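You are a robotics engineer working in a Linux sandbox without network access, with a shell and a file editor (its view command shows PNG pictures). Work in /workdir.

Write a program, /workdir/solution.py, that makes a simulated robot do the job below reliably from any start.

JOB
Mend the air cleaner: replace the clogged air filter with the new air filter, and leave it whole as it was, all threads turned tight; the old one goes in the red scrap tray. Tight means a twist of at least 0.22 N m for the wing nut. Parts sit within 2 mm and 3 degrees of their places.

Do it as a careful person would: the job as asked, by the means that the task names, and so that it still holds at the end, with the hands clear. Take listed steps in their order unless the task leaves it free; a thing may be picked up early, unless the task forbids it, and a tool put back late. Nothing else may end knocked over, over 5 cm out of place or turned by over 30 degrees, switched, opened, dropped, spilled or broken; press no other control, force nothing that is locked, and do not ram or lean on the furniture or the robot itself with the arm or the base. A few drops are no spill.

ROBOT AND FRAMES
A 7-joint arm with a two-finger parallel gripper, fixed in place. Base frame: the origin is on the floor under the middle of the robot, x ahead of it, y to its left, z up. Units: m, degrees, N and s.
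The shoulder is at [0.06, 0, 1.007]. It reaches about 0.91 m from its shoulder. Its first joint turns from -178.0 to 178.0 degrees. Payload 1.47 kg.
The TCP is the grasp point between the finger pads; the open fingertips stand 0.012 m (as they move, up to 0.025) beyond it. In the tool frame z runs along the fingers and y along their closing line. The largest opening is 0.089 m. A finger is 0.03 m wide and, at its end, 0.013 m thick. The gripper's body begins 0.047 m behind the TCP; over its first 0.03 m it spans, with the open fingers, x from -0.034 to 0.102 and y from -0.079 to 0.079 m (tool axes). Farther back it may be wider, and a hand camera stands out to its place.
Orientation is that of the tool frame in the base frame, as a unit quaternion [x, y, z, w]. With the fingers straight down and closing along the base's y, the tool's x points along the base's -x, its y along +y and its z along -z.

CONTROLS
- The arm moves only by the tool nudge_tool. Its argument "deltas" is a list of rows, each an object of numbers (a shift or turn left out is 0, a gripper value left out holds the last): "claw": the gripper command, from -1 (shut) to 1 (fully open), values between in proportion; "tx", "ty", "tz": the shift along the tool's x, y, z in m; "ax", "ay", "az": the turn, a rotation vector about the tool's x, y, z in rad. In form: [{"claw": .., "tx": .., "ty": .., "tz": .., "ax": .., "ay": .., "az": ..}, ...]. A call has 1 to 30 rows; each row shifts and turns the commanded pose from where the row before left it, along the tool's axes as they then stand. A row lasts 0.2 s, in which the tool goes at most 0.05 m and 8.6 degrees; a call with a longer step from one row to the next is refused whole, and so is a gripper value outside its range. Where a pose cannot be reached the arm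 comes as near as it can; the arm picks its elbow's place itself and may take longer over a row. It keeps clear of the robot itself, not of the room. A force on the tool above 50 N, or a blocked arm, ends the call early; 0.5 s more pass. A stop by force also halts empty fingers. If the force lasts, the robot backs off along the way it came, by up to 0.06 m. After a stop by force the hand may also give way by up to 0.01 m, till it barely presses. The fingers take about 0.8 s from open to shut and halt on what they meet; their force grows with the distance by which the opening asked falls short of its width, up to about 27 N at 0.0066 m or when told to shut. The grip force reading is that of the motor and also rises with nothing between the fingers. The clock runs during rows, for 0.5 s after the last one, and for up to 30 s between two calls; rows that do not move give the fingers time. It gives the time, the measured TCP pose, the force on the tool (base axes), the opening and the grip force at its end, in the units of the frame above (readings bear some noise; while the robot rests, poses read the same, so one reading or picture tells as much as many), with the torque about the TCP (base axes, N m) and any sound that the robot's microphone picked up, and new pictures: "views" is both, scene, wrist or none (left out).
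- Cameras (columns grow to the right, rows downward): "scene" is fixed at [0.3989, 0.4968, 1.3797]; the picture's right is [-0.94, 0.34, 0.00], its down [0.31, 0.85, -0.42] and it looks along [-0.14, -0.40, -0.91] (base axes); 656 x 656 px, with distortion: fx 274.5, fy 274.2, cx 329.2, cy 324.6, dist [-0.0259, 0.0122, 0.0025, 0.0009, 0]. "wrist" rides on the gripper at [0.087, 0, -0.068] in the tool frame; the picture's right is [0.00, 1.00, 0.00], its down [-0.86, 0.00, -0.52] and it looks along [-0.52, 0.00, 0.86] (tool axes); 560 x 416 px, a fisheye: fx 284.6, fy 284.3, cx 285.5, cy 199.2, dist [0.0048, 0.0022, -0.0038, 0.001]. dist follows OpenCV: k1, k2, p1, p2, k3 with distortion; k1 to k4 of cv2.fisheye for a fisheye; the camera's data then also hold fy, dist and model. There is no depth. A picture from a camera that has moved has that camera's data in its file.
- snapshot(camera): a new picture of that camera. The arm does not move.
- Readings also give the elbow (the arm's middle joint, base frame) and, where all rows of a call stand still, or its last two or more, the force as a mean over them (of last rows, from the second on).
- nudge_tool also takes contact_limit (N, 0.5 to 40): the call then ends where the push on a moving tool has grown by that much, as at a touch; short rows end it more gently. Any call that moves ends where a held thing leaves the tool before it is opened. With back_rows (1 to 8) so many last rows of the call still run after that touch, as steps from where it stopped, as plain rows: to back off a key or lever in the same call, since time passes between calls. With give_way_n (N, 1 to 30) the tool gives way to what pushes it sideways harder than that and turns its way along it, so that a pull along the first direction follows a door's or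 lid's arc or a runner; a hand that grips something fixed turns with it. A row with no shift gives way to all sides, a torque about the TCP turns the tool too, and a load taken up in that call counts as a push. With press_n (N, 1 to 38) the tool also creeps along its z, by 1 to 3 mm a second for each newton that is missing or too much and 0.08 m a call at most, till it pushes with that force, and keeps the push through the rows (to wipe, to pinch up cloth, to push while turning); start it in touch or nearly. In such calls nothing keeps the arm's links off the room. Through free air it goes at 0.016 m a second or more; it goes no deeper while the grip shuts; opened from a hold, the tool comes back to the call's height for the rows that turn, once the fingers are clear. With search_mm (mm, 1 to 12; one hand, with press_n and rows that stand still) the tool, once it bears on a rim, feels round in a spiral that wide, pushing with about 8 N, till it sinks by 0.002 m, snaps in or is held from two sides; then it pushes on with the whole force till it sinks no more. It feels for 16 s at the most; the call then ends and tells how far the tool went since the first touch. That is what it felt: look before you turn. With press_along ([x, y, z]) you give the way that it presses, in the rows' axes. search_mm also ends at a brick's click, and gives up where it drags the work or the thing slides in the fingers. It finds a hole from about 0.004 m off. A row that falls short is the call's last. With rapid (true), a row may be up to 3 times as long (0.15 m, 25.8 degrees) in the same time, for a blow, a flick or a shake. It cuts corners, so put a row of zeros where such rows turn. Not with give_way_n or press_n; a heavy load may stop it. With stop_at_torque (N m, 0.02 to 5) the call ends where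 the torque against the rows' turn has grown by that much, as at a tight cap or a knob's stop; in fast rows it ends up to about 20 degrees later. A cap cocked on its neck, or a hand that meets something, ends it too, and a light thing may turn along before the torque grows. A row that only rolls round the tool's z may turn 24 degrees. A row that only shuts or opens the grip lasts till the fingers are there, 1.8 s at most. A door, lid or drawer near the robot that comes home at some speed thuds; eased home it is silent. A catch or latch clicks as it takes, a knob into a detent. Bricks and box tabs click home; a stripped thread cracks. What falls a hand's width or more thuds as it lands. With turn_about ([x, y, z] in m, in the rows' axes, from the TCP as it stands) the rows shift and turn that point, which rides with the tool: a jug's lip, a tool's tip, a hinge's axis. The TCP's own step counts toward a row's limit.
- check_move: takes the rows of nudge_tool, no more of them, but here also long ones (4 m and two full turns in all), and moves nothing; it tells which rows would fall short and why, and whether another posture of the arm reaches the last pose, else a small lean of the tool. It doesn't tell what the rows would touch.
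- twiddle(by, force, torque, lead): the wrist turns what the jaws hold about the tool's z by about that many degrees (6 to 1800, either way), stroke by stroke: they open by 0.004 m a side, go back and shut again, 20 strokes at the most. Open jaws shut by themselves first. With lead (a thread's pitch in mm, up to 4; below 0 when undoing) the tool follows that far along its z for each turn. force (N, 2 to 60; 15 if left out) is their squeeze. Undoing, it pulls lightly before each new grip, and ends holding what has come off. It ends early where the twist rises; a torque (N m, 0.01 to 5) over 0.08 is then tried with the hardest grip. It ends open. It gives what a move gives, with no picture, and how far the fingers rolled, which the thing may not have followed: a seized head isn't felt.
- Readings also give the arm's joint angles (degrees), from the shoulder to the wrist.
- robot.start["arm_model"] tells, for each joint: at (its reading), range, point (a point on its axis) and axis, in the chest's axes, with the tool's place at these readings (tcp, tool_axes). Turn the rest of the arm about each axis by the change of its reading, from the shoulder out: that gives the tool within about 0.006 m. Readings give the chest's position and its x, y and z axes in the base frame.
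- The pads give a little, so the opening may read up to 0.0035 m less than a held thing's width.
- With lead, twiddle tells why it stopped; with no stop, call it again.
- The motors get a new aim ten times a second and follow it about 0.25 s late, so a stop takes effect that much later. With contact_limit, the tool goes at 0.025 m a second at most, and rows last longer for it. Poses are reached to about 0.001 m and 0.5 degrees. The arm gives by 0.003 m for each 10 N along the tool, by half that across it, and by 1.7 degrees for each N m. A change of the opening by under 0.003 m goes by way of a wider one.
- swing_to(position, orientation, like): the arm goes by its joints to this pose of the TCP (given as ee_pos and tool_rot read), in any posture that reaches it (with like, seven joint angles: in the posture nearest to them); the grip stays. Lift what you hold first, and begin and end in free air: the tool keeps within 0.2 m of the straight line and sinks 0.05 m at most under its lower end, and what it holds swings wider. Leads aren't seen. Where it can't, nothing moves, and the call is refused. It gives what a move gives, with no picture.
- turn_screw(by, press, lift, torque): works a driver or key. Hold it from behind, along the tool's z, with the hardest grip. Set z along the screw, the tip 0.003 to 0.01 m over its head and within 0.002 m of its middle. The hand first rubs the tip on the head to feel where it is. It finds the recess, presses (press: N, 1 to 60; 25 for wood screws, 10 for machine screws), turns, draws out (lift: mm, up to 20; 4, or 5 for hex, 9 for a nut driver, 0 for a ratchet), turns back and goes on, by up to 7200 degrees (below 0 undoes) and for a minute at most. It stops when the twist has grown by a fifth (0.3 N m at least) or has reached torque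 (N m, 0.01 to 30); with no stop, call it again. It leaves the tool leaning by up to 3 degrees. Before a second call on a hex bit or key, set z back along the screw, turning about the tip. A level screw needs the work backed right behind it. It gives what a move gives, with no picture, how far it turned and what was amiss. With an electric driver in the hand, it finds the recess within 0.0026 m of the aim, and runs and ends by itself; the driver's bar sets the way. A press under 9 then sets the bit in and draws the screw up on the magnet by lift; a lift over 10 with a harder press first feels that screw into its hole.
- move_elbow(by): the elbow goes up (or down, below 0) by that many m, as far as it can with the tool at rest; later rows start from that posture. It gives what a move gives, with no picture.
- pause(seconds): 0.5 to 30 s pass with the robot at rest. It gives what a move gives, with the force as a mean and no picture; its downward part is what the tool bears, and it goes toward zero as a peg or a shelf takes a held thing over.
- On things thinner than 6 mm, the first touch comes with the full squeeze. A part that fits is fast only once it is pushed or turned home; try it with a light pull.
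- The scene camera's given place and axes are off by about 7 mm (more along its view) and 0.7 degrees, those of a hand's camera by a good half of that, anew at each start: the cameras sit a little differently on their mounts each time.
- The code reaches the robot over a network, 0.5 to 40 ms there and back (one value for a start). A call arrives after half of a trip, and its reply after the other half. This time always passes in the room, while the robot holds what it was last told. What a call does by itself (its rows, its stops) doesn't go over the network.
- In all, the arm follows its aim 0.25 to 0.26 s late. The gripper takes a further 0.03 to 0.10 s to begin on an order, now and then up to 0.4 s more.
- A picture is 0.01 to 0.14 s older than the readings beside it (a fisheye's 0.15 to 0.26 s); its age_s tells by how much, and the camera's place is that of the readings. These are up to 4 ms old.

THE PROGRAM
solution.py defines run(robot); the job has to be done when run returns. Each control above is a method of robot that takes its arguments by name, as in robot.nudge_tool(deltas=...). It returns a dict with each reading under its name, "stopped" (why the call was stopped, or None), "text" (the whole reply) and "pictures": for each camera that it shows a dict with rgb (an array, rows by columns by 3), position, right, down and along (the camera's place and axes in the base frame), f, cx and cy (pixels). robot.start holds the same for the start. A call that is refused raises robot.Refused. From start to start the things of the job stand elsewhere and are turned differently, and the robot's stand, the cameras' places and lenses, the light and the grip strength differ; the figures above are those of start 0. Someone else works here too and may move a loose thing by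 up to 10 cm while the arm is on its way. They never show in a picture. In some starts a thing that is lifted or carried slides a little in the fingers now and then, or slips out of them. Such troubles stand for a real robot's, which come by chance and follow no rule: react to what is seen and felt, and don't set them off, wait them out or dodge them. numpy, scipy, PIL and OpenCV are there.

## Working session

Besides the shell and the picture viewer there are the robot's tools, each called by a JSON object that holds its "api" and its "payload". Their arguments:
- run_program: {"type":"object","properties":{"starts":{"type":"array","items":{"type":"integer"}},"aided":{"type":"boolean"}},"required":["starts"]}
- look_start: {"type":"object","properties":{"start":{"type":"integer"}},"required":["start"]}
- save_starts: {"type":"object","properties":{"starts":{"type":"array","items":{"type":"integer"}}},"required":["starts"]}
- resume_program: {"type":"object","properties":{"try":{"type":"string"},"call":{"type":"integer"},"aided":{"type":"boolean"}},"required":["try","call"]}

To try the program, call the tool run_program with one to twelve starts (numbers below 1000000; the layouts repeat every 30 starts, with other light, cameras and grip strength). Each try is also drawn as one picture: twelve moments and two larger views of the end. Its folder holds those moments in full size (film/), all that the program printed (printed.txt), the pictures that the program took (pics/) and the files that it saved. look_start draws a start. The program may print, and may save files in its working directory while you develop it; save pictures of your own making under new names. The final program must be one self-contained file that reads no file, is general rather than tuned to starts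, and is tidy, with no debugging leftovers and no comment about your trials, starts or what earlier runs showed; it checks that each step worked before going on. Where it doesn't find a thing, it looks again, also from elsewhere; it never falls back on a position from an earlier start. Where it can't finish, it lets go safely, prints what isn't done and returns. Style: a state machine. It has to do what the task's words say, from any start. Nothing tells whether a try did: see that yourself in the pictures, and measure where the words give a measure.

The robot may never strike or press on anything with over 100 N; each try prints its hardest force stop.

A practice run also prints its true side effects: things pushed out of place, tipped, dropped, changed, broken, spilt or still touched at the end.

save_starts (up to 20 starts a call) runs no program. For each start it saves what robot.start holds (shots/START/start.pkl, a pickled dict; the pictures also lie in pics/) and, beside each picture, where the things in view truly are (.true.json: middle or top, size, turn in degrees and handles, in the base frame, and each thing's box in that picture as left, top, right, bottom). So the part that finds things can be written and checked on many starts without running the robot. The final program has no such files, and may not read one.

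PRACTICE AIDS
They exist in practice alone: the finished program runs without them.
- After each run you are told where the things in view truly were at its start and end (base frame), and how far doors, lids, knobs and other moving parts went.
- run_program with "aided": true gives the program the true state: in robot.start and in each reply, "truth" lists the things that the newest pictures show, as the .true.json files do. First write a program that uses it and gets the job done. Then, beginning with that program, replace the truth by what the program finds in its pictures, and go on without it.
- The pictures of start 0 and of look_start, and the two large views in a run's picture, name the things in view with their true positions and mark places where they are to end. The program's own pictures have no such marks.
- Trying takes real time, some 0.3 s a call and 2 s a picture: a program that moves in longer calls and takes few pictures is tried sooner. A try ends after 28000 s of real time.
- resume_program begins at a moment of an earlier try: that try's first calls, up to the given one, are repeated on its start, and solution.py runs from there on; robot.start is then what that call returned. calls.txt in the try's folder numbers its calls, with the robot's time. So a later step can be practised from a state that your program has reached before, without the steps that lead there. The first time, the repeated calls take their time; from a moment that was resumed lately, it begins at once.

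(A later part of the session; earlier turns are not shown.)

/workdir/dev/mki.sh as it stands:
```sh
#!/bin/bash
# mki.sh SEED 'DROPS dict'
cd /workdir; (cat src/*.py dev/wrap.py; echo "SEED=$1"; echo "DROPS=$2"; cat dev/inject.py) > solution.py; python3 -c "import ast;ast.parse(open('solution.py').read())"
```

```bash
cd /workdir; cat src/70_job.py
```

```text
# ---------------------------------------------------------------- the job

UNDO, DO_UP = -1, 1
STROKE_END = 90.0
ON_HUB, PINCH_GAP = 0.0342, 0.008
NEXT_STEP = {
    (OLD_FILTER, LID, WING_NUT): "unscrew",
    (OLD_FILTER, LID): "remove_cover",
    (OLD_FILTER,): "scrap_old",
    (): "fit_filter",
    (NEW_FILTER,): "fit_cover",
    (NEW_FILTER, LID): "start_nut",
    (NEW_FILTER, LID, WING_NUT): "tighten",
}


class Job:
    """The state machine: each state is a method that does one step, checks it and names the next."""

    def __init__(self, robot):
        self.robot, self.arm = robot, Arm(robot)
        self.cleaner = self.tray = self.hands = None
        self.views = []
        self.stack = (OLD_FILTER, LID, WING_NUT)
        self.part = None
        self.tight_z = None
        self.nut_left = False   # it has fallen beside the cleaner and waits until the cover is off

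    def run(self):
        state, visits, troubles = "survey", Counter(), Counter()
        while state != "done":
            visits[state] += 1
            if visits[state] > 48 or max(troubles.values(), default=0) > 7:
                names = ", ".join(kind.name for kind in self.stack) or "nothing"
                print(f"Not done: stopped at the step '{state}'. On the cleaner: {names}.")
                return
            try:
                state = getattr(self, state)()
            except (Trouble, self.robot.Refused) as trouble:
                print(f"{state}: {trouble}")
                troubles[self.stack, self.part, str(trouble)] += 1
                if self.hands:
                    self.let_go(isinstance(trouble, Slip))
                state = "recover" if self.part else state
        print("The air cleaner is mended.")

    def let_go(self, slipped):
        """Puts down what the fingers hold, on a free place or else where it is, and takes the hand up."""
        hands = self.hands
        for step in (hands.lift, hands.park, hands.lower, hands.withdraw):
            try:
                if step == hands.withdraw or (hands.holding() and not slipped):
                    step()
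            except (Trouble, self.robot.Refused) as trouble:
                print(f"{step.__name__}: {trouble}")
                slipped = isinstance(trouble, Slip)

    def restack(self, stack):
        """Records what is on the cleaner and gives the step that follows from it."""
        self.stack = stack
        parts = [solid + (kind.seat - BENCH_Z) * UP for kind in stack for solid in kind.solids]
        self.hands.bench.put("cleaner", BASE + parts, self.cleaner)
        return NEXT_STEP[stack]

    def take_on(self, kind):
        """Makes a part the one in work; it no longer counts as being on the cleaner."""
        self.part = kind
        self.hands.places.setdefault(kind, self.hands.axis)
        self.restack(tuple(other for other in self.stack if other is not kind))

    def survey(self):
        """Finds the scrap tray with the scene camera, and the cleaner beside it with the hand's camera."""
        arm = self.arm
        scene = View(self.robot.snapshot(camera="scene")["pictures"]["scene"])
        guesses = [place for score, place, _ in find_trays(scene, arm.shoulder, 0.95, 3)
                   if score > 0.35 and 0.3 < flat(place, arm.shoulder) < 0.9]
        guesses += [arm.shoulder + 0.55 * heading(deg) for deg in (0, 40, 80, 120, -40, -80, -120)]
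        arm.go(at(arm.pos, max(arm.pos[2], 1.12)))
        for guess in guesses:
            bearing = arm.bearing(guess)
            arm.swing(arm.within_reach(at(guess, 1.10) - 0.055 * heading(bearing), bearing, 22), bearing, 22)
            self.views = [arm.look()]
            score, tray, yaw = find_trays(self.views[0], guess, 0.4)[0]
            self.cleaner = find_cleaner(self.views[0], tray) if score > 0.6 else None
            if self.cleaner is not None:
                self.tray = np.array([tray[0], tray[1], yaw])
                return "measure"
        raise Trouble("the air cleaner is not in sight")

    def measure(self):
        """Looks at the cleaner from all round, which fixes its axis and how the camera sits on the hand."""
        arm, views = self.arm, []
        for z, roll in ((1.02, 0), (0.96, 130), (0.90, 90), (0.90, 0), (0.90, -90), (0.96, -130)):
            point, az = at(self.cleaner, z), arm.bearing(self.cleaner) - roll
            lean = arm.least_lean(point, az)
            arm.go(arm.within_reach(point, az, lean), az, lean)
            views.append(arm.look())

        def place(values, view, part):
            view.remount(values[:6])
            return turn(UP, values[8 if part is PLATE else 9]), at(values[6:8], BENCH_Z if part is PLATE else WING_NUT.seat)

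        spread = [0.004] * 3 + [0.007] * 3 + [0.01, 0.01, 5, 10]
        rough, _ = fit(place, [(view, PLATE) for view in views], [0] * 6 + [*self.cleaner, 0], spread, (12, 6, 3))
        nut = best_standing(views[3], NUT, [[*rough[6:8], yaw] for yaw in range(0, 180, 30)], WING_NUT.seat, 0.4)
        if nut is None:
            raise Trouble("the wing nut does not show on the cleaner")
        sights = [(view, part) for view in views for part in (PLATE, NUT)]
        values, agrees = fit(place, sights, [*rough[:9], nut[2]], spread, (5, 3, 2, 2))
        if agrees < 0.6:
            raise Trouble("the views of the cleaner do not agree")
        arm.mount, self.cleaner = values[:6], values[6:9]
        self.views += views
        for view in self.views:
            view.remount(arm.mount)
        return "chart"

    def chart(self):
        """Charts the bench from the views so far, with the tray and the new filter on it."""
        axis = at(self.cleaner, 0)
        bench = Bench(axis, self.cleaner[2])
        self.hands = Handler(self.arm, axis, bench)
        self.hands.note(SCRAP_TRAY, self.tray)
        for view in self.views[:2]:
            self.hands.review(view)
        self.restack(self.stack)
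        bench.chart(self.views)
        for view in self.views[1:]:
            pose = find_part(NEW_FILTER, view, bench, axis, 0.4)
            if pose is not None:
                self.hands.note(NEW_FILTER, pose)
                break
        else:
            self.hands.locate(NEW_FILTER)
        bench.chart(self.views)
        return "unscrew"

    def nut_on_stud(self):
        """The height and the wings' azimuth of the nut on the stud, or None. Glare may call for a second look."""
        arm, axis = self.arm, self.hands.axis
        first = np.clip(arm.roll_at(axis, arm.az), -MAX_ROLL, MAX_ROLL)
        for roll in (first, first - np.copysign(70, first)):
            self.hands.travel(at(axis, 0.915), arm.bearing(axis) - roll, 0)
            if arm.gap < 0.04:
                arm.open(0.05)
            seen = find_on_axis(WING_NUT, arm.look(), axis)
            if seen is not None:
                return seen
        return None

    def pinch_nut(self, sense):
        """Pinches the wings of the nut on the stud, the wrist at the start of a stroke; gives the TCP's height."""
        arm, axis = self.arm, self.hands.axis
        seen = self.nut_on_stud()
        if seen is None:
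            raise Trouble("the wing nut is not on the stud")
        z, wings = seen
        az = arm.bearing(axis) - sense * (wrap(sense * arm.roll_at(axis, wings) + 50, 180) - 50)
        arm.go(at(axis, 0.915), az, 0)
        arm.open(PINCH_GAP)
        arm.settle(at(axis, z + ON_HUB + 0.012), az, 0)
        met = arm.feel(at(axis, z + ON_HUB - 0.004), az, 0, 2.0, step=0.001)
        if not met or abs(arm.pos[2] - z - ON_HUB) > 0.003:
            raise Trouble("the fingertips did not come down on the nut's hub")
        height = arm.pos[2] + 0.001
        self.regrip(height, az)
        return height

    def regrip(self, height, az):
        self.arm.settle(at(self.hands.axis, height), az, 0, 0.0006)
        self.arm.shut()
        if abs(self.arm.gap - BY_WINGS.width) > 0.002:
            raise Trouble("the fingers did not close on the nut's wings")

    def next_stroke(self, sense, height):
        """Lets go of the wings, rolls back by half a turn and pinches them again."""
        az = self.arm.az + 180 * sense
        self.arm.open(0.05)
        self.arm.roll(-180 * sense)
        self.regrip(height, az)

    def stroke_left(self, sense):
        return STROKE_END - sense * self.arm.roll_at(self.hands.axis, self.arm.az)

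    def nut_is_caught(self):
        """Tries the pinched nut with a light pull."""
        arm, start = self.arm, self.arm.pos[2]
        for pulls in range(1, 7):
            arm.rows([{"tz": -0.0015}])
            if arm.weight() > 3.0:
                arm.rows([{"tz": 0.0015 * pulls}])
                return True
            if arm.pos[2] > start + 0.003:
                break
        return False

    def unscrew(self):
        arm, hands = self.arm, self.hands
        self.take_on(WING_NUT)
        height = self.pinch_nut(UNDO)
        self.tight_z = self.tight_z or height
        for strokes in range(24):
            if height > self.tight_z + 0.004 and not self.nut_is_caught():
                hands.take(Hold(WING_NUT, BY_WINGS, np.array([0, 0, ON_HUB + 0.001]), 0.0))
                hands.lift()
                hands.note(WING_NUT, hands.park())
                return "remove_cover"
            if strokes:
                self.next_stroke(UNDO, height)
            stroke, near_end = self.stroke_left(UNDO), height > self.tight_z + 0.003
            stopped = arm.roll(-stroke, stop_at_torque=0.25) if near_end else arm.roll(-stroke)
            if not near_end and (stopped or arm.gap > BY_WINGS.width + 0.003):
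                raise Trouble("the wings slipped in the fingers")
            height += PITCH * (stroke - self.stroke_left(UNDO)) / 360
        raise Trouble("the wing nut does not come off")

    def is_seated(self, kind):
        """Whether a picture shows the part in its place on the cleaner."""
        if kind is WING_NUT:
            return self.nut_on_stud() is not None
        seen = find_on_axis(kind, self.hands.view_from(self.hands.axis), self.hands.axis)
        return seen is not None and abs(seen[0] - kind.seat) < 0.0035

    def expect_seated(self, kind):
        if not self.is_seated(kind):
            self.take_on(kind)
            raise Trouble(f"the {kind.name} is not on its seat")

    def is_scrapped(self, rot, foot):
        """Whether the clogged filter, lying so, is wholly in the tray."""
        tray = self.hands.places[SCRAP_TRAY]
        corners = (BARREL @ rot.T + foot - at(tray, TRAY_FLOOR)) @ turn(UP, tray[2])
        return corners[:, 2].min() < 0.007 and (abs(corners[:, :2]) < [TRAY_X + 0.003, TRAY_Y + 0.003]).all()

    def remove_cover(self):
        hands = self.hands
        self.expect_seated(LID)
        self.take_on(LID)
        _, az, lean = hands.parking(LID)
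        hands.grasp(LID, at(hands.axis, LID.seat), az, lean)
        hands.note(LID, hands.park())
        return NEXT_STEP[self.stack]

    def scrap_old(self):
        hands = self.hands
        self.expect_seated(OLD_FILTER)
        self.take_on(OLD_FILTER)
        _, az, lean = hands.stance(OLD_FILTER, at(hands.places[SCRAP_TRAY], TRAY_FLOOR)[None])
        hands.grasp(OLD_FILTER, at(hands.axis, OLD_FILTER.seat), az, lean)
        hands.scrap()
        view = self.arm.look()
        hands.bench.mark(OLD_FILTER, view)
        if view.sample(view.marks, ring(0.022, FILTER_H)[0] + hands.places[OLD_FILTER]).mean() < 0.4:
            raise Trouble("the clogged filter does not stand where it was set down")
        return self.scrapped(np.eye(3), hands.places[OLD_FILTER])

    def scrapped(self, rot, foot):
        self.hands.bench.things["scrap"] = [BARREL * 1.08 @ rot.T + foot]
        return "fit_filter"

    def fit_part(self, kind):
        if self.nut_left:
            self.part, self.nut_left = WING_NUT, False
            return "recover"
        self.take_on(kind)
        self.hands.pick(kind)
        self.hands.insert()
        return self.restack(self.stack + (kind,))

    def fit_filter(self):
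        return self.fit_part(NEW_FILTER)

    def fit_cover(self):
        return self.fit_part(LID)

    def start_nut(self):
        arm, hands = self.arm, self.hands
        self.expect_seated(LID)
        self.take_on(WING_NUT)
        hands.pick(WING_NUT)
        if abs(hands.hold.lean) > 2:
            raise Trouble("the wing nut must be taken anew with the hand upright")
        az = arm.bearing(hands.axis) + 140
        hands.carry(at(hands.axis, STUD_TOP), az, 0)
        hands.travel(hands.tcp_for(at(hands.axis, STUD_TOP + 0.015), az), az, 0)
        for offset in SEARCH[:7]:
            hands.check_hold()
            arm.settle(hands.tcp_for(at(hands.axis + offset, STUD_TOP + 0.009), az), az, 0)
            if not arm.feel(hands.tcp_for(at(hands.axis + offset, STUD_TOP - 0.004), az), az, 0, 2.0, step=0.001):
                raise Trouble("the wing nut did not meet the stud")
            arm.rows([{"tz": 0.001}])
            arm.roll(280, step=12, stop_at_torque=0.2)
            if self.nut_is_caught():
                hands.release()
                return self.restack(self.stack + (WING_NUT,))
            arm.go(arm.pos + 0.008 * UP)
        raise Trouble("the wing nut does not take the thread")

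    def tighten(self):
        arm = self.arm
        height = self.pinch_nut(DO_UP)
        for _ in range(24):
            stroke = self.stroke_left(DO_UP)
            while self.stroke_left(DO_UP) > 5:
                step = 22.5 if height > self.tight_z + 0.0015 else 8
                if not arm.roll(self.stroke_left(DO_UP), step, stop_at_torque=0.2):
                    break
                if self.snug():
                    arm.open(0.03)
                    return "inspect"
            height = max(height - PITCH * stroke / 360, self.tight_z)
            self.next_stroke(DO_UP, height)
        raise Trouble("the wing nut does not get tight")

    def snug(self):
        """Turns on by small steps while the nut resists, and tells whether it became tight."""
        arm = self.arm
        for steps in range(1, 11):
            arm.roll(5)
            twist = arm.twist()
            if twist > TIGHT:
                return True
            if twist < 0.1 and steps >= 3:
                break
        return False

    def inspect(self):
        seen = self.nut_on_stud()
        if seen is None:
            raise Trouble("the wing nut does not show on the stud")
        if seen[0] > WING_NUT.seat + 0.0013:
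            print("inspect: the wing nut is tight too high up, so the cover is set anew")
            return "unscrew"
        self.hands.rise()
        return "done"

    def recover(self):
        """Finds out where the part in work is, and takes it up and sets it right if it has fallen."""
        hands, kind = self.hands, self.part
        self.take_on(kind)
        hands.bench.things.pop(kind, None)
        if flat(hands.places[kind], hands.axis) < 0.08 and self.is_seated(kind):
            return self.restack(self.stack + (kind,))
        rot, foot, ready = hands.search(kind)
        if kind is OLD_FILTER and self.is_scrapped(rot, foot):
            return self.scrapped(rot, foot)
        if ready:
            return NEXT_STEP[self.stack]
        if LID in self.stack and flat(foot, hands.axis) < 0.12 and foot[2] < LID.seat:
            hands.note(kind, at(foot, 0))
            self.nut_left = True
            return "remove_cover"
        hands.rescue(kind, rot, foot)
        (hands.scrap if kind is OLD_FILTER else hands.park)()
        return "recover"


def run(robot):
    Job(robot).run()
```

```bash
cd /workdir; cat dev/inject.py; cat dev/wrap.py; cat dev/ev.sh; dev/mki.sh 5 "{('wing nut',False):(0.0,0.15),('wing nut',True):(0.01,0.07)}"; ls runs | tail -12
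```

```text
# ---- practice: let go of parts on purpose at awkward spots
_rng=[None]; _done=set()
_carry=Handler.carry
def _carry2(self,foot,az,lean):
    arm,hold=self.arm,self.hold
    if _rng[0] is None: _rng[0]=np.random.default_rng(int(abs(self.axis[0])*1e8)%100000+SEED)
    rng=_rng[0]; back=flat(foot,self.axis)<0.01; key=(hold.kind.name,back)
    if not hold.fallen and key not in _done and key in DROPS:
        _done.add(key); lo,hi=DROPS[key]; d=rng.uniform(lo,hi)
        other=arm.pos if back else foot; way=heading(azimuth(at(other,0)-self.axis)); v=-way if back else way
        p=at(self.tcp_for(self.axis+way*d,arm.az),CARRY_Z)
        if d<0.006:
            p=self.tcp_for(at(self.axis+way*d,STUD_TOP+rng.uniform(.005,.04)),arm.az); self.travel(arm.within_reach(p,arm.az,lean),arm.az,lean)
            arm.robot.nudge_tool(deltas=[{'claw':2*(arm.gap+0.009)/FULL_GAP-1},{},{}])
        else:
            self.travel(arm.within_reach(p-v*min(0.04,0.04 if back else d),arm.az,lean),arm.az,lean)
            rows=arm.line(arm.within_reach(p+v*0.02,arm.az,lean),arm.az,lean,0.021); rows[min(1,len(rows)-1) if back or d>.03 else 0]['claw']=2*(arm.gap+0.009)/FULL_GAP-1
            arm.robot.nudge_tool(deltas=rows+[{}]*3)
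        _n[0]+=1; arm.rows([{}]); _say('DROP',key,round(d*1e3)); raise Slip('test drop')
    return _carry(self,foot,az,lean)
Handler.carry=_carry2


# ---- development logging
import pickle as _pk, traceback as _tb, inspect as _ins, time as _time
_log=open('log.txt','w'); _views=[]; _n=[0]; _truth={}
def _say(*a): print(*a,file=_log,flush=True)
def _f(v,k=1e3,d=1): return '['+' '.join(f'{x*k:.{d}f}' for x in v)+']'
def _stack(): return '/'.join(f.function for f in _ins.stack(0)[2:12][::-1] if f.function not in('run','rows','call','<module>','_call','_run_code','_run_module_code','run_path','_run_module_as_main','_look','_fit','<listcomp>','_lift2','_rel2','_carry2'))
_c=Arm.call
def _call(self,control,**k):
    r=_c(self,control,**k); n=self.now; _n[0]+=1
    d=k.get('deltas'); o={a:b for a,b in k.items() if a not in('deltas','position','orientation','like')}
    _say(f"{_n[0]+1} t={n['t']} {_stack()} {len(d) if d else control} {o or ''} p={_f(self.pos)} az={wrap(self.az):.1f} L={self.lean:.1f} gap={self.gap*1e3:.1f} ff={n['finger_force']} F={_f(n.get('mean force',n['contact_force']),1)} Tz={n['ft_torque'][2]} q3={n['joint angles'][2]:.0f} q7={n['joint angles'][6]:.0f}",('STOP '+r[:90]) if r else '', ('HEARD '+str(n['heard'])) if n.get('heard') else '')
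    if n.get('truth') and k.get('views'):
        for t in n['truth']:
            if t['name'] in('wing nut','air cleaner cover','new air filter','clogged air filter','red scrap tray'):
                s=(tuple(t['centre']),t['yaw'],t['tilt'])
                rel=self.rot.T@(np.array(t['centre'])-self.pos); held=np.linalg.norm(rel)<.05 and n['finger_force']>5
                if _truth.get(t['name'])!=s: _truth[t['name']]=s; _say('   HELD' if held else '   TRUE',t['name'],_f(rel) if held else _f(t['centre'],d=0),'yaw',t['yaw'],'tilt',t['tilt'])
    return r
Arm.call=_call
_l=Arm.look
def _look(self):
    v=_l(self); _views.append(dict(call=_n[0]+1,where=_stack(),picture=v.picture,fingers=v.fingers,mount=self.mount,pos=self.pos,rot=self.rot,gap=self.gap,truth=self.now.get('truth'))); return v
Arm.look=_look
_fit0=fit
def fit(place,sights,guess,spread,reaches):
    x,q=_fit0(place,sights,guess,spread,reaches)
    if q>.3 and 'find_fallen' not in _stack(): _say('   fit','/'.join(_stack().split('/')[-2:]),np.round(x,4).tolist(),round(q,2))
    return x,q
_ff=find_fallen
def find_fallen(kind,views,bench,around):
    r=_ff(kind,views,bench,around); c=r[1]+r[0]@kind.middle
    for d in _views[-3:]: d['drop']=(kind.name,around,{getattr(k,'name',k):s for k,s in bench.things.items()})
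    _say('   FOUND',kind.name,_f(c,d=0),'tilt',round(np.degrees(np.arccos(np.clip(r[0][2,2],-1,1)))),'toward',round(azimuth(r[0][:,2])),'merit',round(r[2],2),'from axis',round(flat(c,bench.grid.middle)*1e3)); return r
_lift=Handler.lift
def _lift2(self):
    h=self.hold
    if h.fallen: _say('   RESCUE',h.kind.name,'grip',h.kind.grips.index(h.grip),'against',round(h.lean),'lean',round(self.arm.lean),'gap',round(self.arm.gap*1e3,1))
    return _lift(self)
Handler.lift=_lift2
_rel=Handler.release
def _rel2(self):
    if self.hold.fallen: _say('   LETGO lean',round(self.arm.lean),'of',round(self.hold.lean))
    return _rel(self)
Handler.release=_rel2
_print=print
def print(*a,**k):
    if 'file' not in k: _say('   PRINT',*a)
    if 'file' in k or not ('test drop' in a[0]): _print(*a,**k)
def run(robot):
    job=Job(robot)
    try: job.run()
    except Exception: _say(_tb.format_exc()); print(_tb.format_exc()[-400:])
    finally:
        for v in _views: v['picture']={k:x for k,x in v['picture'].items() if k!='rgb'}
        _pk.dump(dict(views=_views,cleaner=job.cleaner,mount=job.arm.mount,bench=job.hands and (job.hands.bench.like,job.hands.bench.unlike)),open('log.pkl','wb'))
#!/bin/bash
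# ev.sh run : events
awk '/^[0-9]+ t=/{n=$1} /^DROP|FOUND|RESCUE|LETGO|PRINT|Error|Traceback/{print n, $0} /TRUE/{if($NF>8)print n,$0}' runs/$1/log.txt | sed -E 's/ +/ /g; s/; the commanded pose.*//' | cut -c1-${2:-130}
040_start109
040_start110
040_start96
040_start98
041_start110
041_start68
041_start75
041_start76
041_start82
041_start86
041_start87
041_start96
```

{"api": "run_program", "payload": {"starts": [86,87,76,110], "aided": true}}

```text
start 86: the program ran to its end; ended at 2554 s after 1066 calls; force stops 0; side effects: none; picture: runs/042_start86/film.png
truly, at the start (base frame, m): new air filter middle [0.454, 0.548, 0.775], turned 150.0 degrees; air cleaner cover middle [0.23, 0.615, 0.814], turned 180.0 degrees; wing nut middle [0.23, 0.615, 0.851], turned 180.0 degrees; scrap top [0.027, 0.603, 0.744], turned 163.0 degrees; air cleaner leaflet middle [0.239, 0.384, 0.873], turned -179.0 degrees; short socket wrench middle [0.62, 0.55, 0.807], turned -90.0 degrees
truly, at the end (base frame, m): air cleaner cover middle [0.23, 0.614, 0.814], turned 180.0 degrees; wing nut middle [0.23, 0.615, 0.851], turned 160.0 degrees; clogged air filter middle [0.025, 0.605, 0.779], turned -163.0 degrees; air cleaner leaflet middle [0.239, 0.384, 0.873], turned -179.0 degrees; red scrap tray middle [0.027, 0.603, 0.756], turned 163.0 degrees
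recover: the fingers struck something at the wing nut
recover: the wing nut is not in the fingers
remove_cover: a part slipped out of the fingers
recover: a part slipped out of the fingers
recover: something is in the hand's way
park: something is in the hand's way
recover: something is in the hand's way
park: something is in the hand's way
start_nut: the fingers have no room at the wing nut
start_nut: the wing nut is not in the fingers
start_nut: a part slipped out of the fingers
The air cleaner is mended.

start 87: the program ran to its end; ended at 2193 s after 899 calls; force stops 0; side effects: none; picture: runs/042_start87/film.png
truly, at the start (base frame, m): new air filter middle [0.46, 0.572, 0.775], turned -58.0 degrees; air cleaner cover middle [0.28, 0.615, 0.814], turned 180.0 degrees; wing nut middle [0.28, 0.615, 0.851], turned -180.0 degrees; scrap top [0.076, 0.6, 0.744], turned -173.0 degrees; air cleaner leaflet middle [0.221, 0.384, 0.873], turned 177.0 degrees; red scrap tray middle [0.076, 0.6, 0.756], turned -173.0 degrees
truly, at the end (base frame, m): air cleaner cover middle [0.28, 0.614, 0.814], turned 180.0 degrees; wing nut middle [0.28, 0.615, 0.851], turned 156.0 degrees; clogged air filter middle [0.069, 0.589, 0.779], turned 165.0 degrees; scrap top [0.075, 0.6, 0.744], turned -172.0 degrees; air cleaner leaflet middle [0.221, 0.384, 0.873], turned 177.0 degrees; red scrap tray middle [0.075, 0.6, 0.756], turned -172.0 degrees
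recover: a part slipped out of the fingers
recover: the wing nut is not in the fingers
recover: something is in the hand's way
park: something is in the hand's way
recover: the hand is held back
The air cleaner is mended.

start 76: the program ran to its end; ended at 965 s after 522 calls; force stops 0; side effects: none; picture: runs/042_start76/film.png
truly, at the start (base frame, m): new air filter middle [0.776, 0.123, 0.775], turned -172.0 degrees; air cleaner cover middle [0.668, 0.202, 0.814], turned 135.0 degrees; wing nut middle [0.668, 0.202, 0.851], turned 135.0 degrees; scrap top [0.543, 0.362, 0.744], turned 123.0 degrees; air cleaner leaflet middle [0.453, 0.096, 0.873], turned 132.0 degrees; red scrap tray middle [0.543, 0.362, 0.756], turned 123.0 degrees
truly, at the end (base frame, m): air cleaner cover middle [0.668, 0.201, 0.814], turned 137.0 degrees; wing nut middle [0.668, 0.202, 0.851], turned 104.0 degrees; clogged air filter middle [0.545, 0.362, 0.779], turned 135.0 degrees; air cleaner leaflet middle [0.453, 0.096, 0.873], turned 132.0 degrees; red scrap tray middle [0.543, 0.362, 0.756], turned 123.0 degrees; short socket wrench middle [0.898, -0.12, 0.807], turned -135.0 degrees
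The air cleaner is mended.

start 110: the program ran to its end; ended at 1534 s after 734 calls; force stops 0; side effects: none; picture: runs/042_start110/film.png
truly, at the start (base frame, m): new air filter middle [0.594, -0.424, 0.775], turned 137.0 degrees; air cleaner cover middle [0.615, -0.28, 0.814], turned 90.0 degrees; wing nut middle [0.615, -0.28, 0.851], turned 90.0 degrees; scrap top [0.655, -0.105, 0.744], turned 97.0 degrees; air cleaner leaflet middle [0.394, -0.211, 0.873], turned 92.0 degrees; red scrap tray middle [0.655, -0.105, 0.756], turned 97.0 degrees
truly, at the end (base frame, m): air cleaner cover middle [0.615, -0.28, 0.814], turned 88.0 degrees; wing nut middle [0.615, -0.28, 0.851], turned 59.0 degrees; clogged air filter middle [0.659, -0.102, 0.779], turned 90.0 degrees; scrap top [0.659, -0.103, 0.744], turned 98.0 degrees; air cleaner leaflet middle [0.387, -0.213, 0.873], turned 90.0 degrees; red scrap tray middle [0.659, -0.103, 0.756], turned 98.0 degrees; short socket wrench middle [0.55, -0.67, 0.807], turned 180.0 degrees; oil plunger middle [0.68, -0.644, 0.756], turned 90.0 degrees; rotor screw middle [0.68, -0.682, 0.755], turned 90.0 degrees
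recover: a part slipped out of the fingers
recover: the fingers struck something at the wing nut
recover: the fingers struck something at the wing nut
recover: the fingers struck something at the wing nut
recover: the fingers struck something at the wing nut
The air cleaner is mended.
```

```bash
cd /workdir; for s in 86 87 76 110; do echo == $s; dev/ev.sh 042_start$s 120; done
```

```text
== 86
124 DROP ('wing nut', False) 45
124 PRINT unscrew: test drop
129 TRUE wing nut [316 737 749] yaw -115.0 tilt 180
142 FOUND wing nut [317 738 749] tilt 180 toward 76 merit 0.79 from axis 151
148 FOUND wing nut [315 734 759] tilt 90 toward -110 merit 0.63 from axis 147
156 PRINT recover: the fingers struck something at the wing nut
167 FOUND wing nut [315 734 757] tilt 70 toward -106 merit 0.69 from axis 146
175 RESCUE wing nut grip 0 against -49 lean 20 gap 0.1
176 PRINT recover: the wing nut is not in the fingers
187 FOUND wing nut [318 740 755] tilt 63 toward 64 merit 0.68 from axis 153
196 RESCUE wing nut grip 1 against 30 lean 30 gap 14.5
206 LETGO lean 5 of 30
212 TRUE wing nut [405 567 749] yaw -69.0 tilt 180
216 FOUND wing nut [404 566 749] tilt 180 toward 108 merit 0.71 from axis 181
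221 RESCUE wing nut grip 1 against 20 lean 20 gap 15.0
231 LETGO lean 20 of 20
239 TRUE wing nut [382 596 749] yaw -8.0 tilt 180
243 FOUND wing nut [382 595 749] tilt 180 toward 48 merit 0.71 from axis 153
253 RESCUE wing nut grip 1 against 20 lean 20 gap 14.5
262 LETGO lean 20 of 20
270 TRUE wing nut [360 557 749] yaw -51.0 tilt 180
274 FOUND wing nut [359 556 749] tilt 180 toward 105 merit 0.78 from axis 142
282 RESCUE wing nut grip 1 against 10 lean 10 gap 15.1
292 LETGO lean 20 of 10
297 TRUE wing nut [348 628 749] yaw 120.0 tilt 180
301 FOUND wing nut [347 628 749] tilt 180 toward 132 merit 0.77 from axis 118
317 PRINT remove_cover: a part slipped out of the fingers
359 FOUND wing nut [347 627 749] tilt 180 toward 127 merit 0.77 from axis 118
368 PRINT recover: a part slipped out of the fingers
375 TRUE wing nut [353 638 747] yaw 41.0 tilt 90
379 FOUND wing nut [353 637 747] tilt 90 toward 131 merit 0.86 from axis 125
387 RESCUE wing nut grip 1 against 10 lean 10 gap 16.4
397 LETGO lean 10 of 10
405 TRUE wing nut [359 567 747] yaw 21.0 tilt 90
409 FOUND wing nut [359 566 747] tilt 90 toward 112 merit 0.85 from axis 138
417 RESCUE wing nut grip 1 against 85 lean -5 gap 38.0
427 PRINT recover: something is in the hand's way
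427 RESCUE wing nut grip 1 against 85 lean 55 gap 38.0
439 PRINT park: something is in the hand's way
451 TRUE wing nut [343 542 746] yaw -116.0 tilt 123
455 FOUND wing nut [342 541 747] tilt 122 toward -23 merit 0.8 from axis 134
462 RESCUE wing nut grip 1 against 0 lean 0 gap 37.7
472 LETGO lean 10 of 0
479 TRUE wing nut [128 716 746] yaw -144.0 tilt 123
483 FOUND wing nut [128 716 747] tilt 124 toward -52 merit 0.86 from axis 144
491 RESCUE wing nut grip 1 against 10 lean 10 gap 38.1
501 LETGO lean 10 of 10
508 TRUE wing nut [-61 658 746] yaw 83.0 tilt 123
512 FOUND wing nut [-61 657 747] tilt 122 toward 174 merit 0.84 from axis 294
516 RESCUE wing nut grip 1 against 0 lean 0 gap 37.8
526 LETGO lean 0 of 0
531 TRUE wing nut [122 584 746] yaw -80.0 tilt 123
535 FOUND wing nut [121 583 745] tilt 125 toward 10 merit 0.84 from axis 113
546 RESCUE wing nut grip 1 against 0 lean 0 gap 17.1
554 LETGO lean 0 of 0
559 TRUE wing nut [140 629 747] yaw 32.0 tilt 90
563 FOUND wing nut [140 628 747] tilt 90 toward 121 merit 0.89 from axis 91
568 RESCUE wing nut grip 1 against 10 lean 10 gap 17.8
578 LETGO lean 5 of 10
584 TRUE wing nut [134 677 747] yaw -150.0 tilt 90
588 FOUND wing nut [134 676 747] tilt 90 toward -60 merit 0.84 from axis 114
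593 RESCUE wing nut grip 1 against 10 lean 10 gap 14.9
603 LETGO lean 10 of 10
610 TRUE wing nut [398 548 747] yaw 40.0 tilt 90
614 FOUND wing nut [398 547 747] tilt 90 toward 127 merit 0.8 from axis 182
619 RESCUE wing nut grip 1 against 85 lean -5 gap 10.7
629 PRINT recover: something is in the hand's way
629 RESCUE wing nut grip 1 against 85 lean 55 gap 10.7
640 PRINT park: something is in the hand's way
652 TRUE wing nut [360 586 747] yaw -149.0 tilt 90
656 FOUND wing nut [360 586 747] tilt 90 toward -57 merit 0.8 from axis 133
666 RESCUE wing nut grip 1 against 95 lean 5 gap 37.5
678 LETGO lean 45 of 95
759 PRINT start_nut: the fingers have no room at the wing nut
768 FOUND wing nut [124 678 749] tilt 0 toward 62 merit 0.79 from axis 124
776 RESCUE wing nut grip 0 against 15 lean 15 gap 3.6
786 LETGO lean 15 of 15
815 PRINT start_nut: the wing nut is not in the fingers
847 DROP ('wing nut', True) 22
847 PRINT start_nut: test drop
862 FOUND wing nut [258 615 837] tilt 1 toward 30 merit 0.81 from axis 28
869 RESCUE wing nut grip 1 against 6 lean 5 gap 38.1
879 LETGO lean 5 of 6
907 PRINT start_nut: a part slipped out of the fingers
1066 PRINT The air cleaner is mended.
== 87
118 DROP ('wing nut', False) 31
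118 PRINT unscrew: test drop
123 TRUE wing nut [251 598 835] yaw -56.0 tilt 90
136 FOUND wing nut [251 598 836] tilt 87 toward -146 merit 0.79 from axis 33
144 RESCUE wing nut grip 1 against -52 lean 35 gap 37.6
149 PRINT recover: a part slipped out of the fingers
153 TRUE wing nut [183 599 747] yaw -38.0 tilt 90
157 FOUND wing nut [182 599 747] tilt 90 toward -129 merit 0.75 from axis 99
163 FOUND wing nut [183 599 747] tilt 90 toward -128 merit 0.75 from axis 98
212 FOUND wing nut [183 598 747] tilt 90 toward -128 merit 0.74 from axis 98
220 RESCUE wing nut grip 1 against 20 lean 20 gap 11.5
229 LETGO lean 20 of 20
234 TRUE wing nut [174 551 747] yaw 165.0 tilt 90
238 FOUND wing nut [173 550 747] tilt 90 toward 80 merit 0.73 from axis 125
245 RESCUE wing nut grip 1 against 0 lean 0 gap 17.1
255 LETGO lean 0 of 0
262 TRUE wing nut [399 547 747] yaw -140.0 tilt 90
266 FOUND wing nut [399 547 751] tilt 90 toward 128 merit 0.73 from axis 138
273 RESCUE wing nut grip 1 against 10 lean 10 gap 17.7
283 LETGO lean 10 of 10
288 TRUE wing nut [171 636 747] yaw 162.0 tilt 90
292 FOUND wing nut [170 635 747] tilt 90 toward 70 merit 0.79 from axis 111
299 RESCUE wing nut grip 1 against 10 lean 10 gap 17.3
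309 LETGO lean 10 of 10
314 TRUE wing nut [9 715 747] yaw -32.0 tilt 90
318 FOUND wing nut [10 715 747] tilt 90 toward -117 merit 0.68 from axis 288
326 RESCUE wing nut grip 1 against 10 lean 10 gap 9.7
335 LETGO lean 15 of 10
340 TRUE wing nut [188 695 747] yaw -33.0 tilt 90
344 FOUND wing nut [187 696 747] tilt 90 toward -125 merit 0.69 from axis 123
351 RESCUE wing nut grip 1 against 10 lean 10 gap 0.1
352 PRINT recover: the wing nut is not in the fingers
359 TRUE wing nut [130 735 747] yaw -60.0 tilt 90
363 FOUND wing nut [128 735 747] tilt 90 toward -150 merit 0.63 from axis 193
369 FOUND wing nut [130 735 749] tilt 90 toward -150 merit 0.73 from axis 192
376 RESCUE wing nut grip 1 against 20 lean 20 gap 30.4
385 LETGO lean 20 of 20
392 TRUE wing nut [387 580 747] yaw -112.0 tilt 90
396 FOUND wing nut [387 581 747] tilt 90 toward 157 merit 0.73 from axis 112
404 RESCUE wing nut grip 1 against 10 lean 10 gap 37.6
412 LETGO lean 10 of 10
417 TRUE wing nut [400 545 747] yaw -89.0 tilt 90
421 FOUND wing nut [400 544 747] tilt 90 toward -178 merit 0.68 from axis 140
428 RESCUE wing nut grip 1 against 85 lean -6 gap 17.1
436 PRINT recover: something is in the hand's way
436 RESCUE wing nut grip 1 against 85 lean 50 gap 13.8
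445 PRINT park: something is in the hand's way
455 TRUE wing nut [200 666 748] yaw -55.0 tilt 90
459 FOUND wing nut [199 667 747] tilt 90 toward 36 merit 0.82 from axis 96
467 RESCUE wing nut grip 1 against 0 lean 0 gap 27.4
468 PRINT recover: the hand is held back
468 RESCUE wing nut grip 1 against 0 lean 1 gap 26.5
478 LETGO lean 5 of 0
486 TRUE wing nut [147 698 747] yaw -109.0 tilt 90
490 FOUND wing nut [147 698 747] tilt 90 toward -19 merit 0.78 from axis 157
499 RESCUE wing nut grip 1 against 85 lean -5 gap 10.2
510 LETGO lean 45 of 85
597 DROP ('wing nut', True) 24
597 PRINT start_nut: test drop
601 TRUE wing nut [158 593 747] yaw -82.0 tilt 90
612 FOUND wing nut [156 593 747] tilt 90 toward -169 merit 0.73 from axis 125
618 FOUND wing nut [158 593 747] tilt 90 toward -173 merit 0.69 from axis 124
648 FOUND wing nut [158 593 747] tilt 90 toward -172 merit 0.72 from axis 124
656 RESCUE wing nut grip 1 against 10 lean 10 gap 37.4
666 LETGO lean 15 of 10
673 TRUE wing nut [400 546 747] yaw 74.0 tilt 90
677 FOUND wing nut [399 546 751] tilt 90 toward -20 merit 0.69 from axis 138
683 RESCUE wing nut grip 1 against 0 lean 0 gap 37.9
691 LETGO lean 0 of 0
696 TRUE wing nut [381 576 747] yaw 83.0 tilt 90
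700 FOUND wing nut [381 576 747] tilt 90 toward -6 merit 0.74 from axis 109
707 RESCUE wing nut grip 1 against 85 lean -5 gap 37.4
719 LETGO lean 45 of 85
899 PRINT The air cleaner is mended.
== 76
118 DROP ('wing nut', False) 136
118 PRINT unscrew: test drop
262 DROP ('wing nut', True) 16
262 PRINT start_nut: test drop
279 FOUND wing nut [734 135 749] tilt 0 toward 80 merit 0.69 from axis 93
285 FOUND wing nut [733 135 749] tilt 0 toward 11 merit 0.77 from axis 93
315 FOUND wing nut [733 135 749] tilt 0 toward 13 merit 0.76 from axis 93
323 RESCUE wing nut grip 0 against -5 lean -5 gap 2.9
332 LETGO lean -5 of -5
522 PRINT The air cleaner is mended.
== 110
131 DROP ('wing nut', False) 35
131 PRINT unscrew: test drop
136 TRUE wing nut [566 -162 747] yaw -70.0 tilt 90
149 FOUND wing nut [565 -161 747] tilt 90 toward 21 merit 0.82 from axis 129
155 FOUND wing nut [565 -161 747] tilt 90 toward 17 merit 0.76 from axis 129
163 RESCUE wing nut grip 1 against 10 lean 10 gap 0.0
164 PRINT recover: a part slipped out of the fingers
172 TRUE wing nut [567 -157 747] yaw -72.0 tilt 90
176 FOUND wing nut [566 -157 747] tilt 90 toward 21 merit 0.66 from axis 133
183 PRINT recover: the fingers struck something at the wing nut
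194 FOUND wing nut [566 -157 747] tilt 90 toward 18 merit 0.67 from axis 133
202 PRINT recover: the fingers struck something at the wing nut
213 FOUND wing nut [567 -157 747] tilt 90 toward 21 merit 0.65 from axis 133
222 PRINT recover: the fingers struck something at the wing nut
233 FOUND wing nut [565 -156 748] tilt 110 toward 13 merit 0.7 from axis 134
242 PRINT recover: the fingers struck something at the wing nut
253 FOUND wing nut [565 -157 748] tilt 111 toward 16 merit 0.68 from axis 133
260 RESCUE wing nut grip 1 against -10 lean -10 gap 14.8
271 LETGO lean -10 of -10
277 TRUE wing nut [552 -19 747] yaw -151.0 tilt 90
281 FOUND wing nut [551 -18 747] tilt 90 toward -61 merit 0.87 from axis 270
289 RESCUE wing nut grip 1 against 85 lean -5 gap 37.5
301 LETGO lean 60 of 85
446 DROP ('wing nut', True) 34
446 PRINT start_nut: test drop
463 FOUND wing nut [607 -188 749] tilt 0 toward -127 merit 0.74 from axis 93
469 FOUND wing nut [606 -189 749] tilt 0 toward -3 merit 0.77 from axis 92
499 FOUND wing nut [606 -189 749] tilt 0 toward -30 merit 0.77 from axis 92
508 RESCUE wing nut grip 1 against 5 lean 5 gap 37.2
519 LETGO lean 10 of 5
734 PRINT The air cleaner is mended.
```

```bash
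cd /workdir; cat dev/f.sh; dev/f.sh 042_start86 417 442 210; echo; dev/f.sh 042_start87 428 447 210
```

```text
#!/bin/bash
awk -v a=$2 -v b=$3 '/^[0-9]+ t=/{n=$1} n>=a&&n<=b' runs/$1/log.txt | grep -E "^[0-9]|HELD|${5:-HELD}" | sed -E "s/ ff=[0-9.]+//; s/\{'views': 'wrist'\}//; s/'contact_limit'/cl/; s/stopped in //; s/t=[0-9.]+ //; s/ Tz=-?0\.0[0-9]?//; s/([0-9]+) [a-z_]+\//\1 /; s/; the commanded.*//; s/the force on the tool changed.*/touch/; s/ +/ /g" | cut -c1-${4:-170}
417 rescue/shut 3 p=[352.8 579.2 765.8] az=111.9 L=-4.9 gap=38.0 F=[-0.6 0.8 1.7] q3=22 q7=-35 
418 rescue/lift/rise/feel 6 {cl: 12.0} p=[352.6 579.2 789.5] az=112.0 L=-4.9 gap=38.0 F=[0.1 -0.3 0.1] q3=23 q7=-36 
419 rescue/lift/rise/go/go 6 p=[352.4 580.6 906.8] az=111.9 L=-5.0 gap=38.0 F=[0.0 0.0 0.3] q3=24 q7=-38 
420 rescue/lift/check_hold/look 1 p=[352.4 580.5 906.5] az=111.9 L=-5.0 gap=38.0 F=[-0.2 0.0 -0.1] q3=24 q7=-38 
 HELD wing nut [-12.0 0.6 19.6] yaw 24.0 tilt 90
421 park/carry/travel/go/go 3 p=[350.8 609.8 905.3] az=111.9 L=-5.0 gap=38.0 F=[0.1 0.3 0.0] q3=23 q7=-39 
422 park/carry/travel/go/go 15 p=[310.2 528.9 903.0] az=-165.2 L=34.6 gap=38.0 F=[0.2 -0.3 0.0] q3=49 q7=-124 
423 park/carry/travel/go/go 9 p=[129.4 548.0 905.4] az=-164.8 L=35.3 gap=38.0 F=[-0.4 -0.3 0.0] q3=56 q7=-110 
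424 park/carry/travel/go/go 5 p=[127.5 545.4 904.3] az=-164.9 L=54.7 gap=38.0 F=[0.1 -0.1 0.3] q3=57 q7=-113 
425 park/carry/check_hold/look 1 p=[127.5 545.4 904.4] az=-164.9 L=54.7 gap=38.0 F=[-0.1 -0.2 0.1] q3=57 q7=-113 
 HELD wing nut [-12.3 -0.0 19.6] yaw 96.0 tilt 31
426 park/set_down/travel move_elbow {'by': 0.2} p=[127.1 546.1 905.1] az=-164.9 L=54.6 gap=38.0 F=[-0.1 0.9 0.1] q3=9 q7=-132 
427 park/set_down/travel/feel 21 {cl: 5.0} p=[125.8 546.9 807.3] az=-164.9 L=54.8 gap=38.0 F=[0.7 0.0 -1.5] q3=8 q7=-138 STOP row 21: touch
428 lift/rise/feel 6 {cl: 12.0} p=[127.4 545.5 833.7] az=-164.8 L=55.3 gap=38.0 F=[-0.5 0.1 -0.2] q3=9 q7=-136 
429 lift/rise/go/go 5 p=[127.2 545.2 904.7] az=-164.8 L=55.3 gap=38.0 F=[-0.3 -0.1 0.3] q3=11 q7=-132 
430 lift/check_hold/look 1 p=[127.1 545.1 904.4] az=-164.9 L=55.3 gap=38.0 F=[-0.2 0.1 0.0] q3=11 q7=-132 
 HELD wing nut [-12.8 0.1 19.1] yaw 96.0 tilt 30
431 park/carry/travel/go/go 5 p=[126.8 546.4 904.9] az=-164.9 L=34.8 gap=38.0 F=[0.3 0.2 -0.2] q3=5 q7=-130 
432 park/carry/travel/go/go 5 p=[127.0 616.1 903.7] az=-164.9 L=34.9 gap=38.0 F=[0.2 0.4 0.3] q3=7 q7=-124 
433 park/carry/travel/go/go 30 p=[126.6 615.1 905.6] az=-22.7 L=34.9 gap=38.0 F=[0.4 0.8 -0.4] q3=-60 q7=101 
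434 park/carry/travel/go/go 3 p=[126.4 614.6 905.4] az=-29.9 L=35.0 gap=38.0 F=[-0.1 -0.5 0.0] q3=-59 q7=107 
435 park/carry/travel/go/go 10 p=[331.9 546.8 905.4] az=-30.1 L=35.0 gap=38.0 F=[0.4 0.1 -0.3] q3=-64 q7=90 
436 park/carry/travel/go/go 5 p=[334.0 549.1 904.4] az=-30.2 L=55.1 gap=38.0 F=[-0.1 0.2 0.0] q3=-69 q7=96 
437 park/carry/check_hold/look 1 p=[334.1 549.0 904.5] az=-30.2 L=55.1 gap=38.0 F=[0.1 -0.3 -0.2] q3=-69 q7=96 
 HELD wing nut [-12.3 0.3 20.0] yaw -129.0 tilt 30
438 park/set_down/travel move_elbow {'by': 0.2} p=[333.8 549.1 904.6] az=-30.1 L=55.0 gap=38.0 F=[-0.9 0.2 0.3] q3=-28 q7=116 
439 park/set_down/travel/feel 21 {cl: 5.0} p=[333.7 549.8 831.9] az=-30.2 L=55.1 gap=38.0 F=[0.8 -0.1 -0.3] q3=-27 q7=121 STOP row 17: touch
440 lower/travel/rise/feel 6 {cl: 12.0} p=[333.6 548.8 855.1] az=-30.2 L=55.1 gap=38.0 F=[0.1 0.2 -0.7] q3=-27 q7=120 
441 lower/travel/rise/go/go 4 p=[333.7 549.6 905.9] az=-30.2 L=55.1 gap=38.0 F=[-0.2 -0.5 0.5] q3=-28 q7=116 
442 lower/travel/go/go 5 p=[333.8 550.2 906.0] az=-30.0 L=35.1 gap=38.0 F=[-0.3 -0.4 -0.5] q3=-22 q7=110 

428 rescue/shut 3 p=[383.6 547.4 770.3] az=166.6 L=-5.6 gap=17.1 F=[-1.4 -0.9 5.6] q3=25 q7=-88 
429 rescue/lift/rise/feel 6 {cl: 12.0} p=[384.1 546.1 790.5] az=166.7 L=-5.3 gap=13.8 F=[-0.2 0.6 0.8] q3=26 q7=-89 
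430 rescue/lift/rise/go/go 6 p=[384.6 546.8 905.6] az=166.5 L=-5.3 gap=13.8 F=[0.3 -0.1 0.3] q3=30 q7=-93 
431 rescue/lift/check_hold/look 1 p=[384.5 546.7 905.2] az=166.5 L=-5.3 gap=13.8 F=[0.0 -0.2 0.3] q3=30 q7=-93 
 HELD wing nut [-7.5 -4.4 25.0] yaw -38.0 tilt 91
432 park/carry/travel/go/go 11 p=[174.2 671.4 904.1] az=150.3 L=34.9 gap=13.8 F=[-0.2 0.5 -0.1] q3=44 q7=-80 
433 park/carry/travel/go/go 5 p=[174.3 672.3 905.2] az=149.7 L=50.2 gap=13.8 F=[0.0 0.0 0.1] q3=51 q7=-90 
434 park/carry/check_hold/look 1 p=[174.3 672.3 905.3] az=149.9 L=50.1 gap=13.8 F=[0.1 0.2 -0.2] q3=51 q7=-90 
 HELD wing nut [-7.3 -3.8 24.6] yaw -87.0 tilt 70
435 park/set_down/travel move_elbow {'by': 0.2} p=[174.3 672.5 905.5] az=149.8 L=50.2 gap=13.8 F=[0.0 -0.4 0.1] q3=6 q7=-109 
436 park/set_down/travel/feel 20 {cl: 5.0} p=[174.1 672.4 820.7] az=149.8 L=49.7 gap=13.8 F=[-1.3 0.0 0.9] q3=7 q7=-116 STOP row 19: touch
437 lift/rise/feel 6 {cl: 12.0} p=[173.7 672.0 845.5] az=149.8 L=49.7 gap=13.8 F=[-0.6 -0.8 -1.3] q3=7 q7=-114 
438 lift/rise/go/go 4 p=[173.9 672.6 905.0] az=149.9 L=49.8 gap=13.8 F=[-0.6 -0.1 0.5] q3=7 q7=-109 
439 lift/check_hold/look 1 p=[173.9 672.5 904.7] az=149.8 L=49.8 gap=13.8 F=[-0.1 0.4 -0.5] q3=7 q7=-109 
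 HELD wing nut [-7.7 -4.0 24.5] yaw -86.0 tilt 71
440 park/carry/travel/go/go 4 p=[173.6 672.1 904.9] az=149.9 L=35.1 gap=13.8 F=[-0.0 0.0 -0.0] q3=1 q7=-97 
441 park/carry/travel/go/go 5 p=[183.6 634.0 905.3] az=165.0 L=35.2 gap=13.8 F=[-0.1 -0.5 -0.3] q3=4 q7=-109 
442 park/carry/travel/go/go 4 p=[184.0 634.0 905.1] az=165.0 L=45.1 gap=13.8 F=[-0.2 0.2 -0.1] q3=7 q7=-114 
443 park/carry/check_hold/look 1 p=[184.1 634.1 905.3] az=165.1 L=45.0 gap=13.8 F=[-0.2 0.1 -0.2] q3=7 q7=-114 
 HELD wing nut [-7.0 -4.5 24.5] yaw -64.0 tilt 72
444 park/set_down/travel move_elbow {'by': 0.2} p=[184.0 634.1 905.2] az=165.0 L=45.0 gap=13.8 F=[0.2 0.0 0.3] q3=7 q7=-114 
445 park/set_down/travel/feel 20 {cl: 5.0} p=[182.6 633.9 829.8] az=165.1 L=45.0 gap=13.8 F=[-1.4 0.6 -0.1] q3=6 q7=-119 STOP row 17: touch
446 lower/travel/rise/feel 6 {cl: 12.0} p=[183.4 633.4 854.6] az=165.1 L=45.0 gap=13.8 F=[-0.2 -0.1 -1.2] q3=6 q7=-117 
447 lower/travel/rise/go/go 4 p=[182.9 633.9 905.4] az=165.1 L=45.0 gap=13.8 F=[-0.3 0.1 0.1] q3=7 q7=-114 
```

View /workdir/runs/042_start86/film.png

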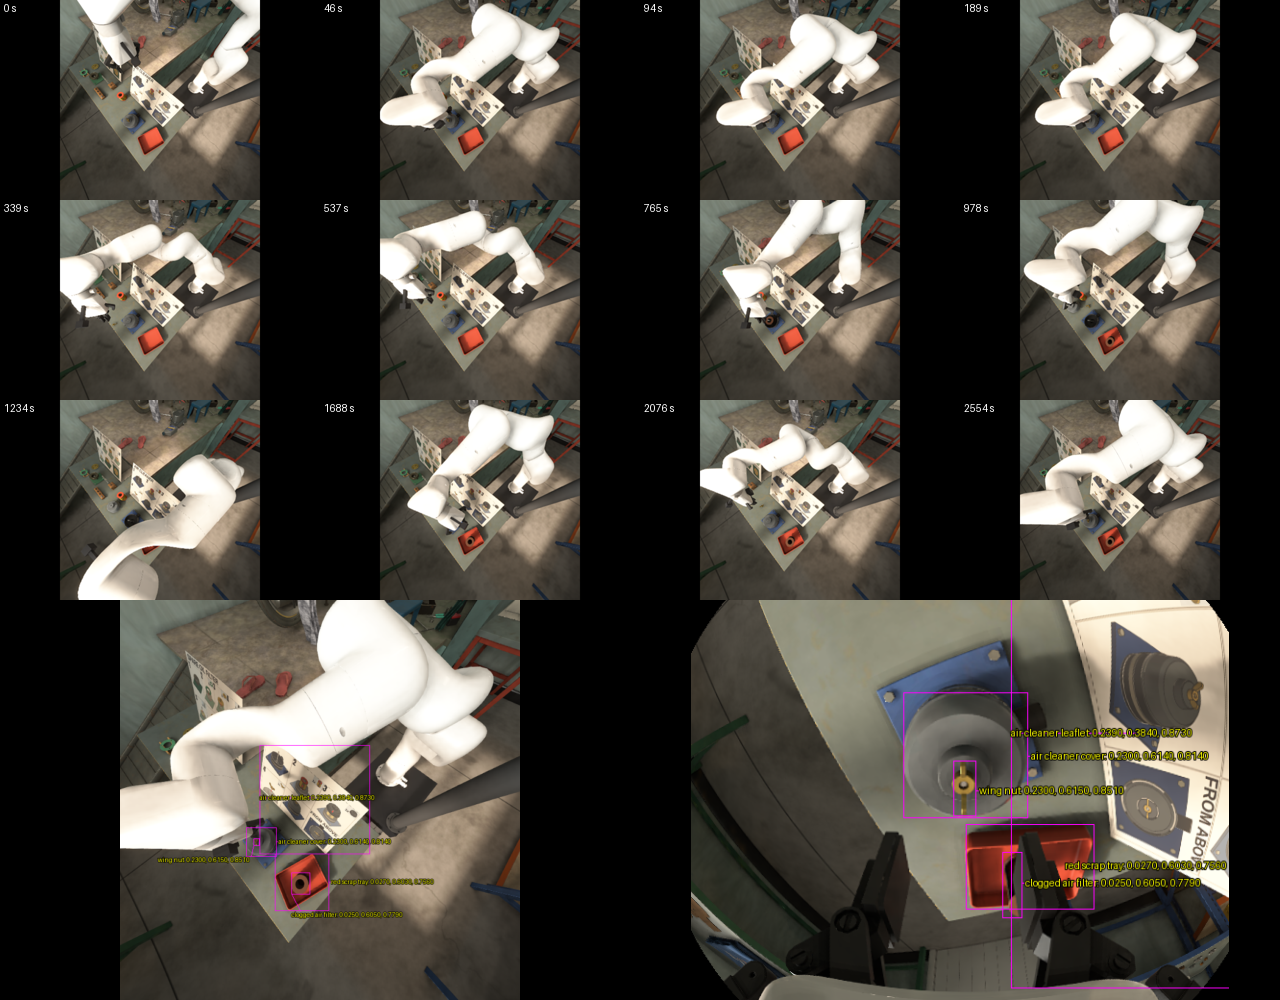

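```bash
cd /workdir; cp -r src src_v6; dev/mki.sh 7 "{('clogged filter',False):(0.05,0.22),('new filter',True):(0.03,0.15)}"
```

```text
(no output)
```

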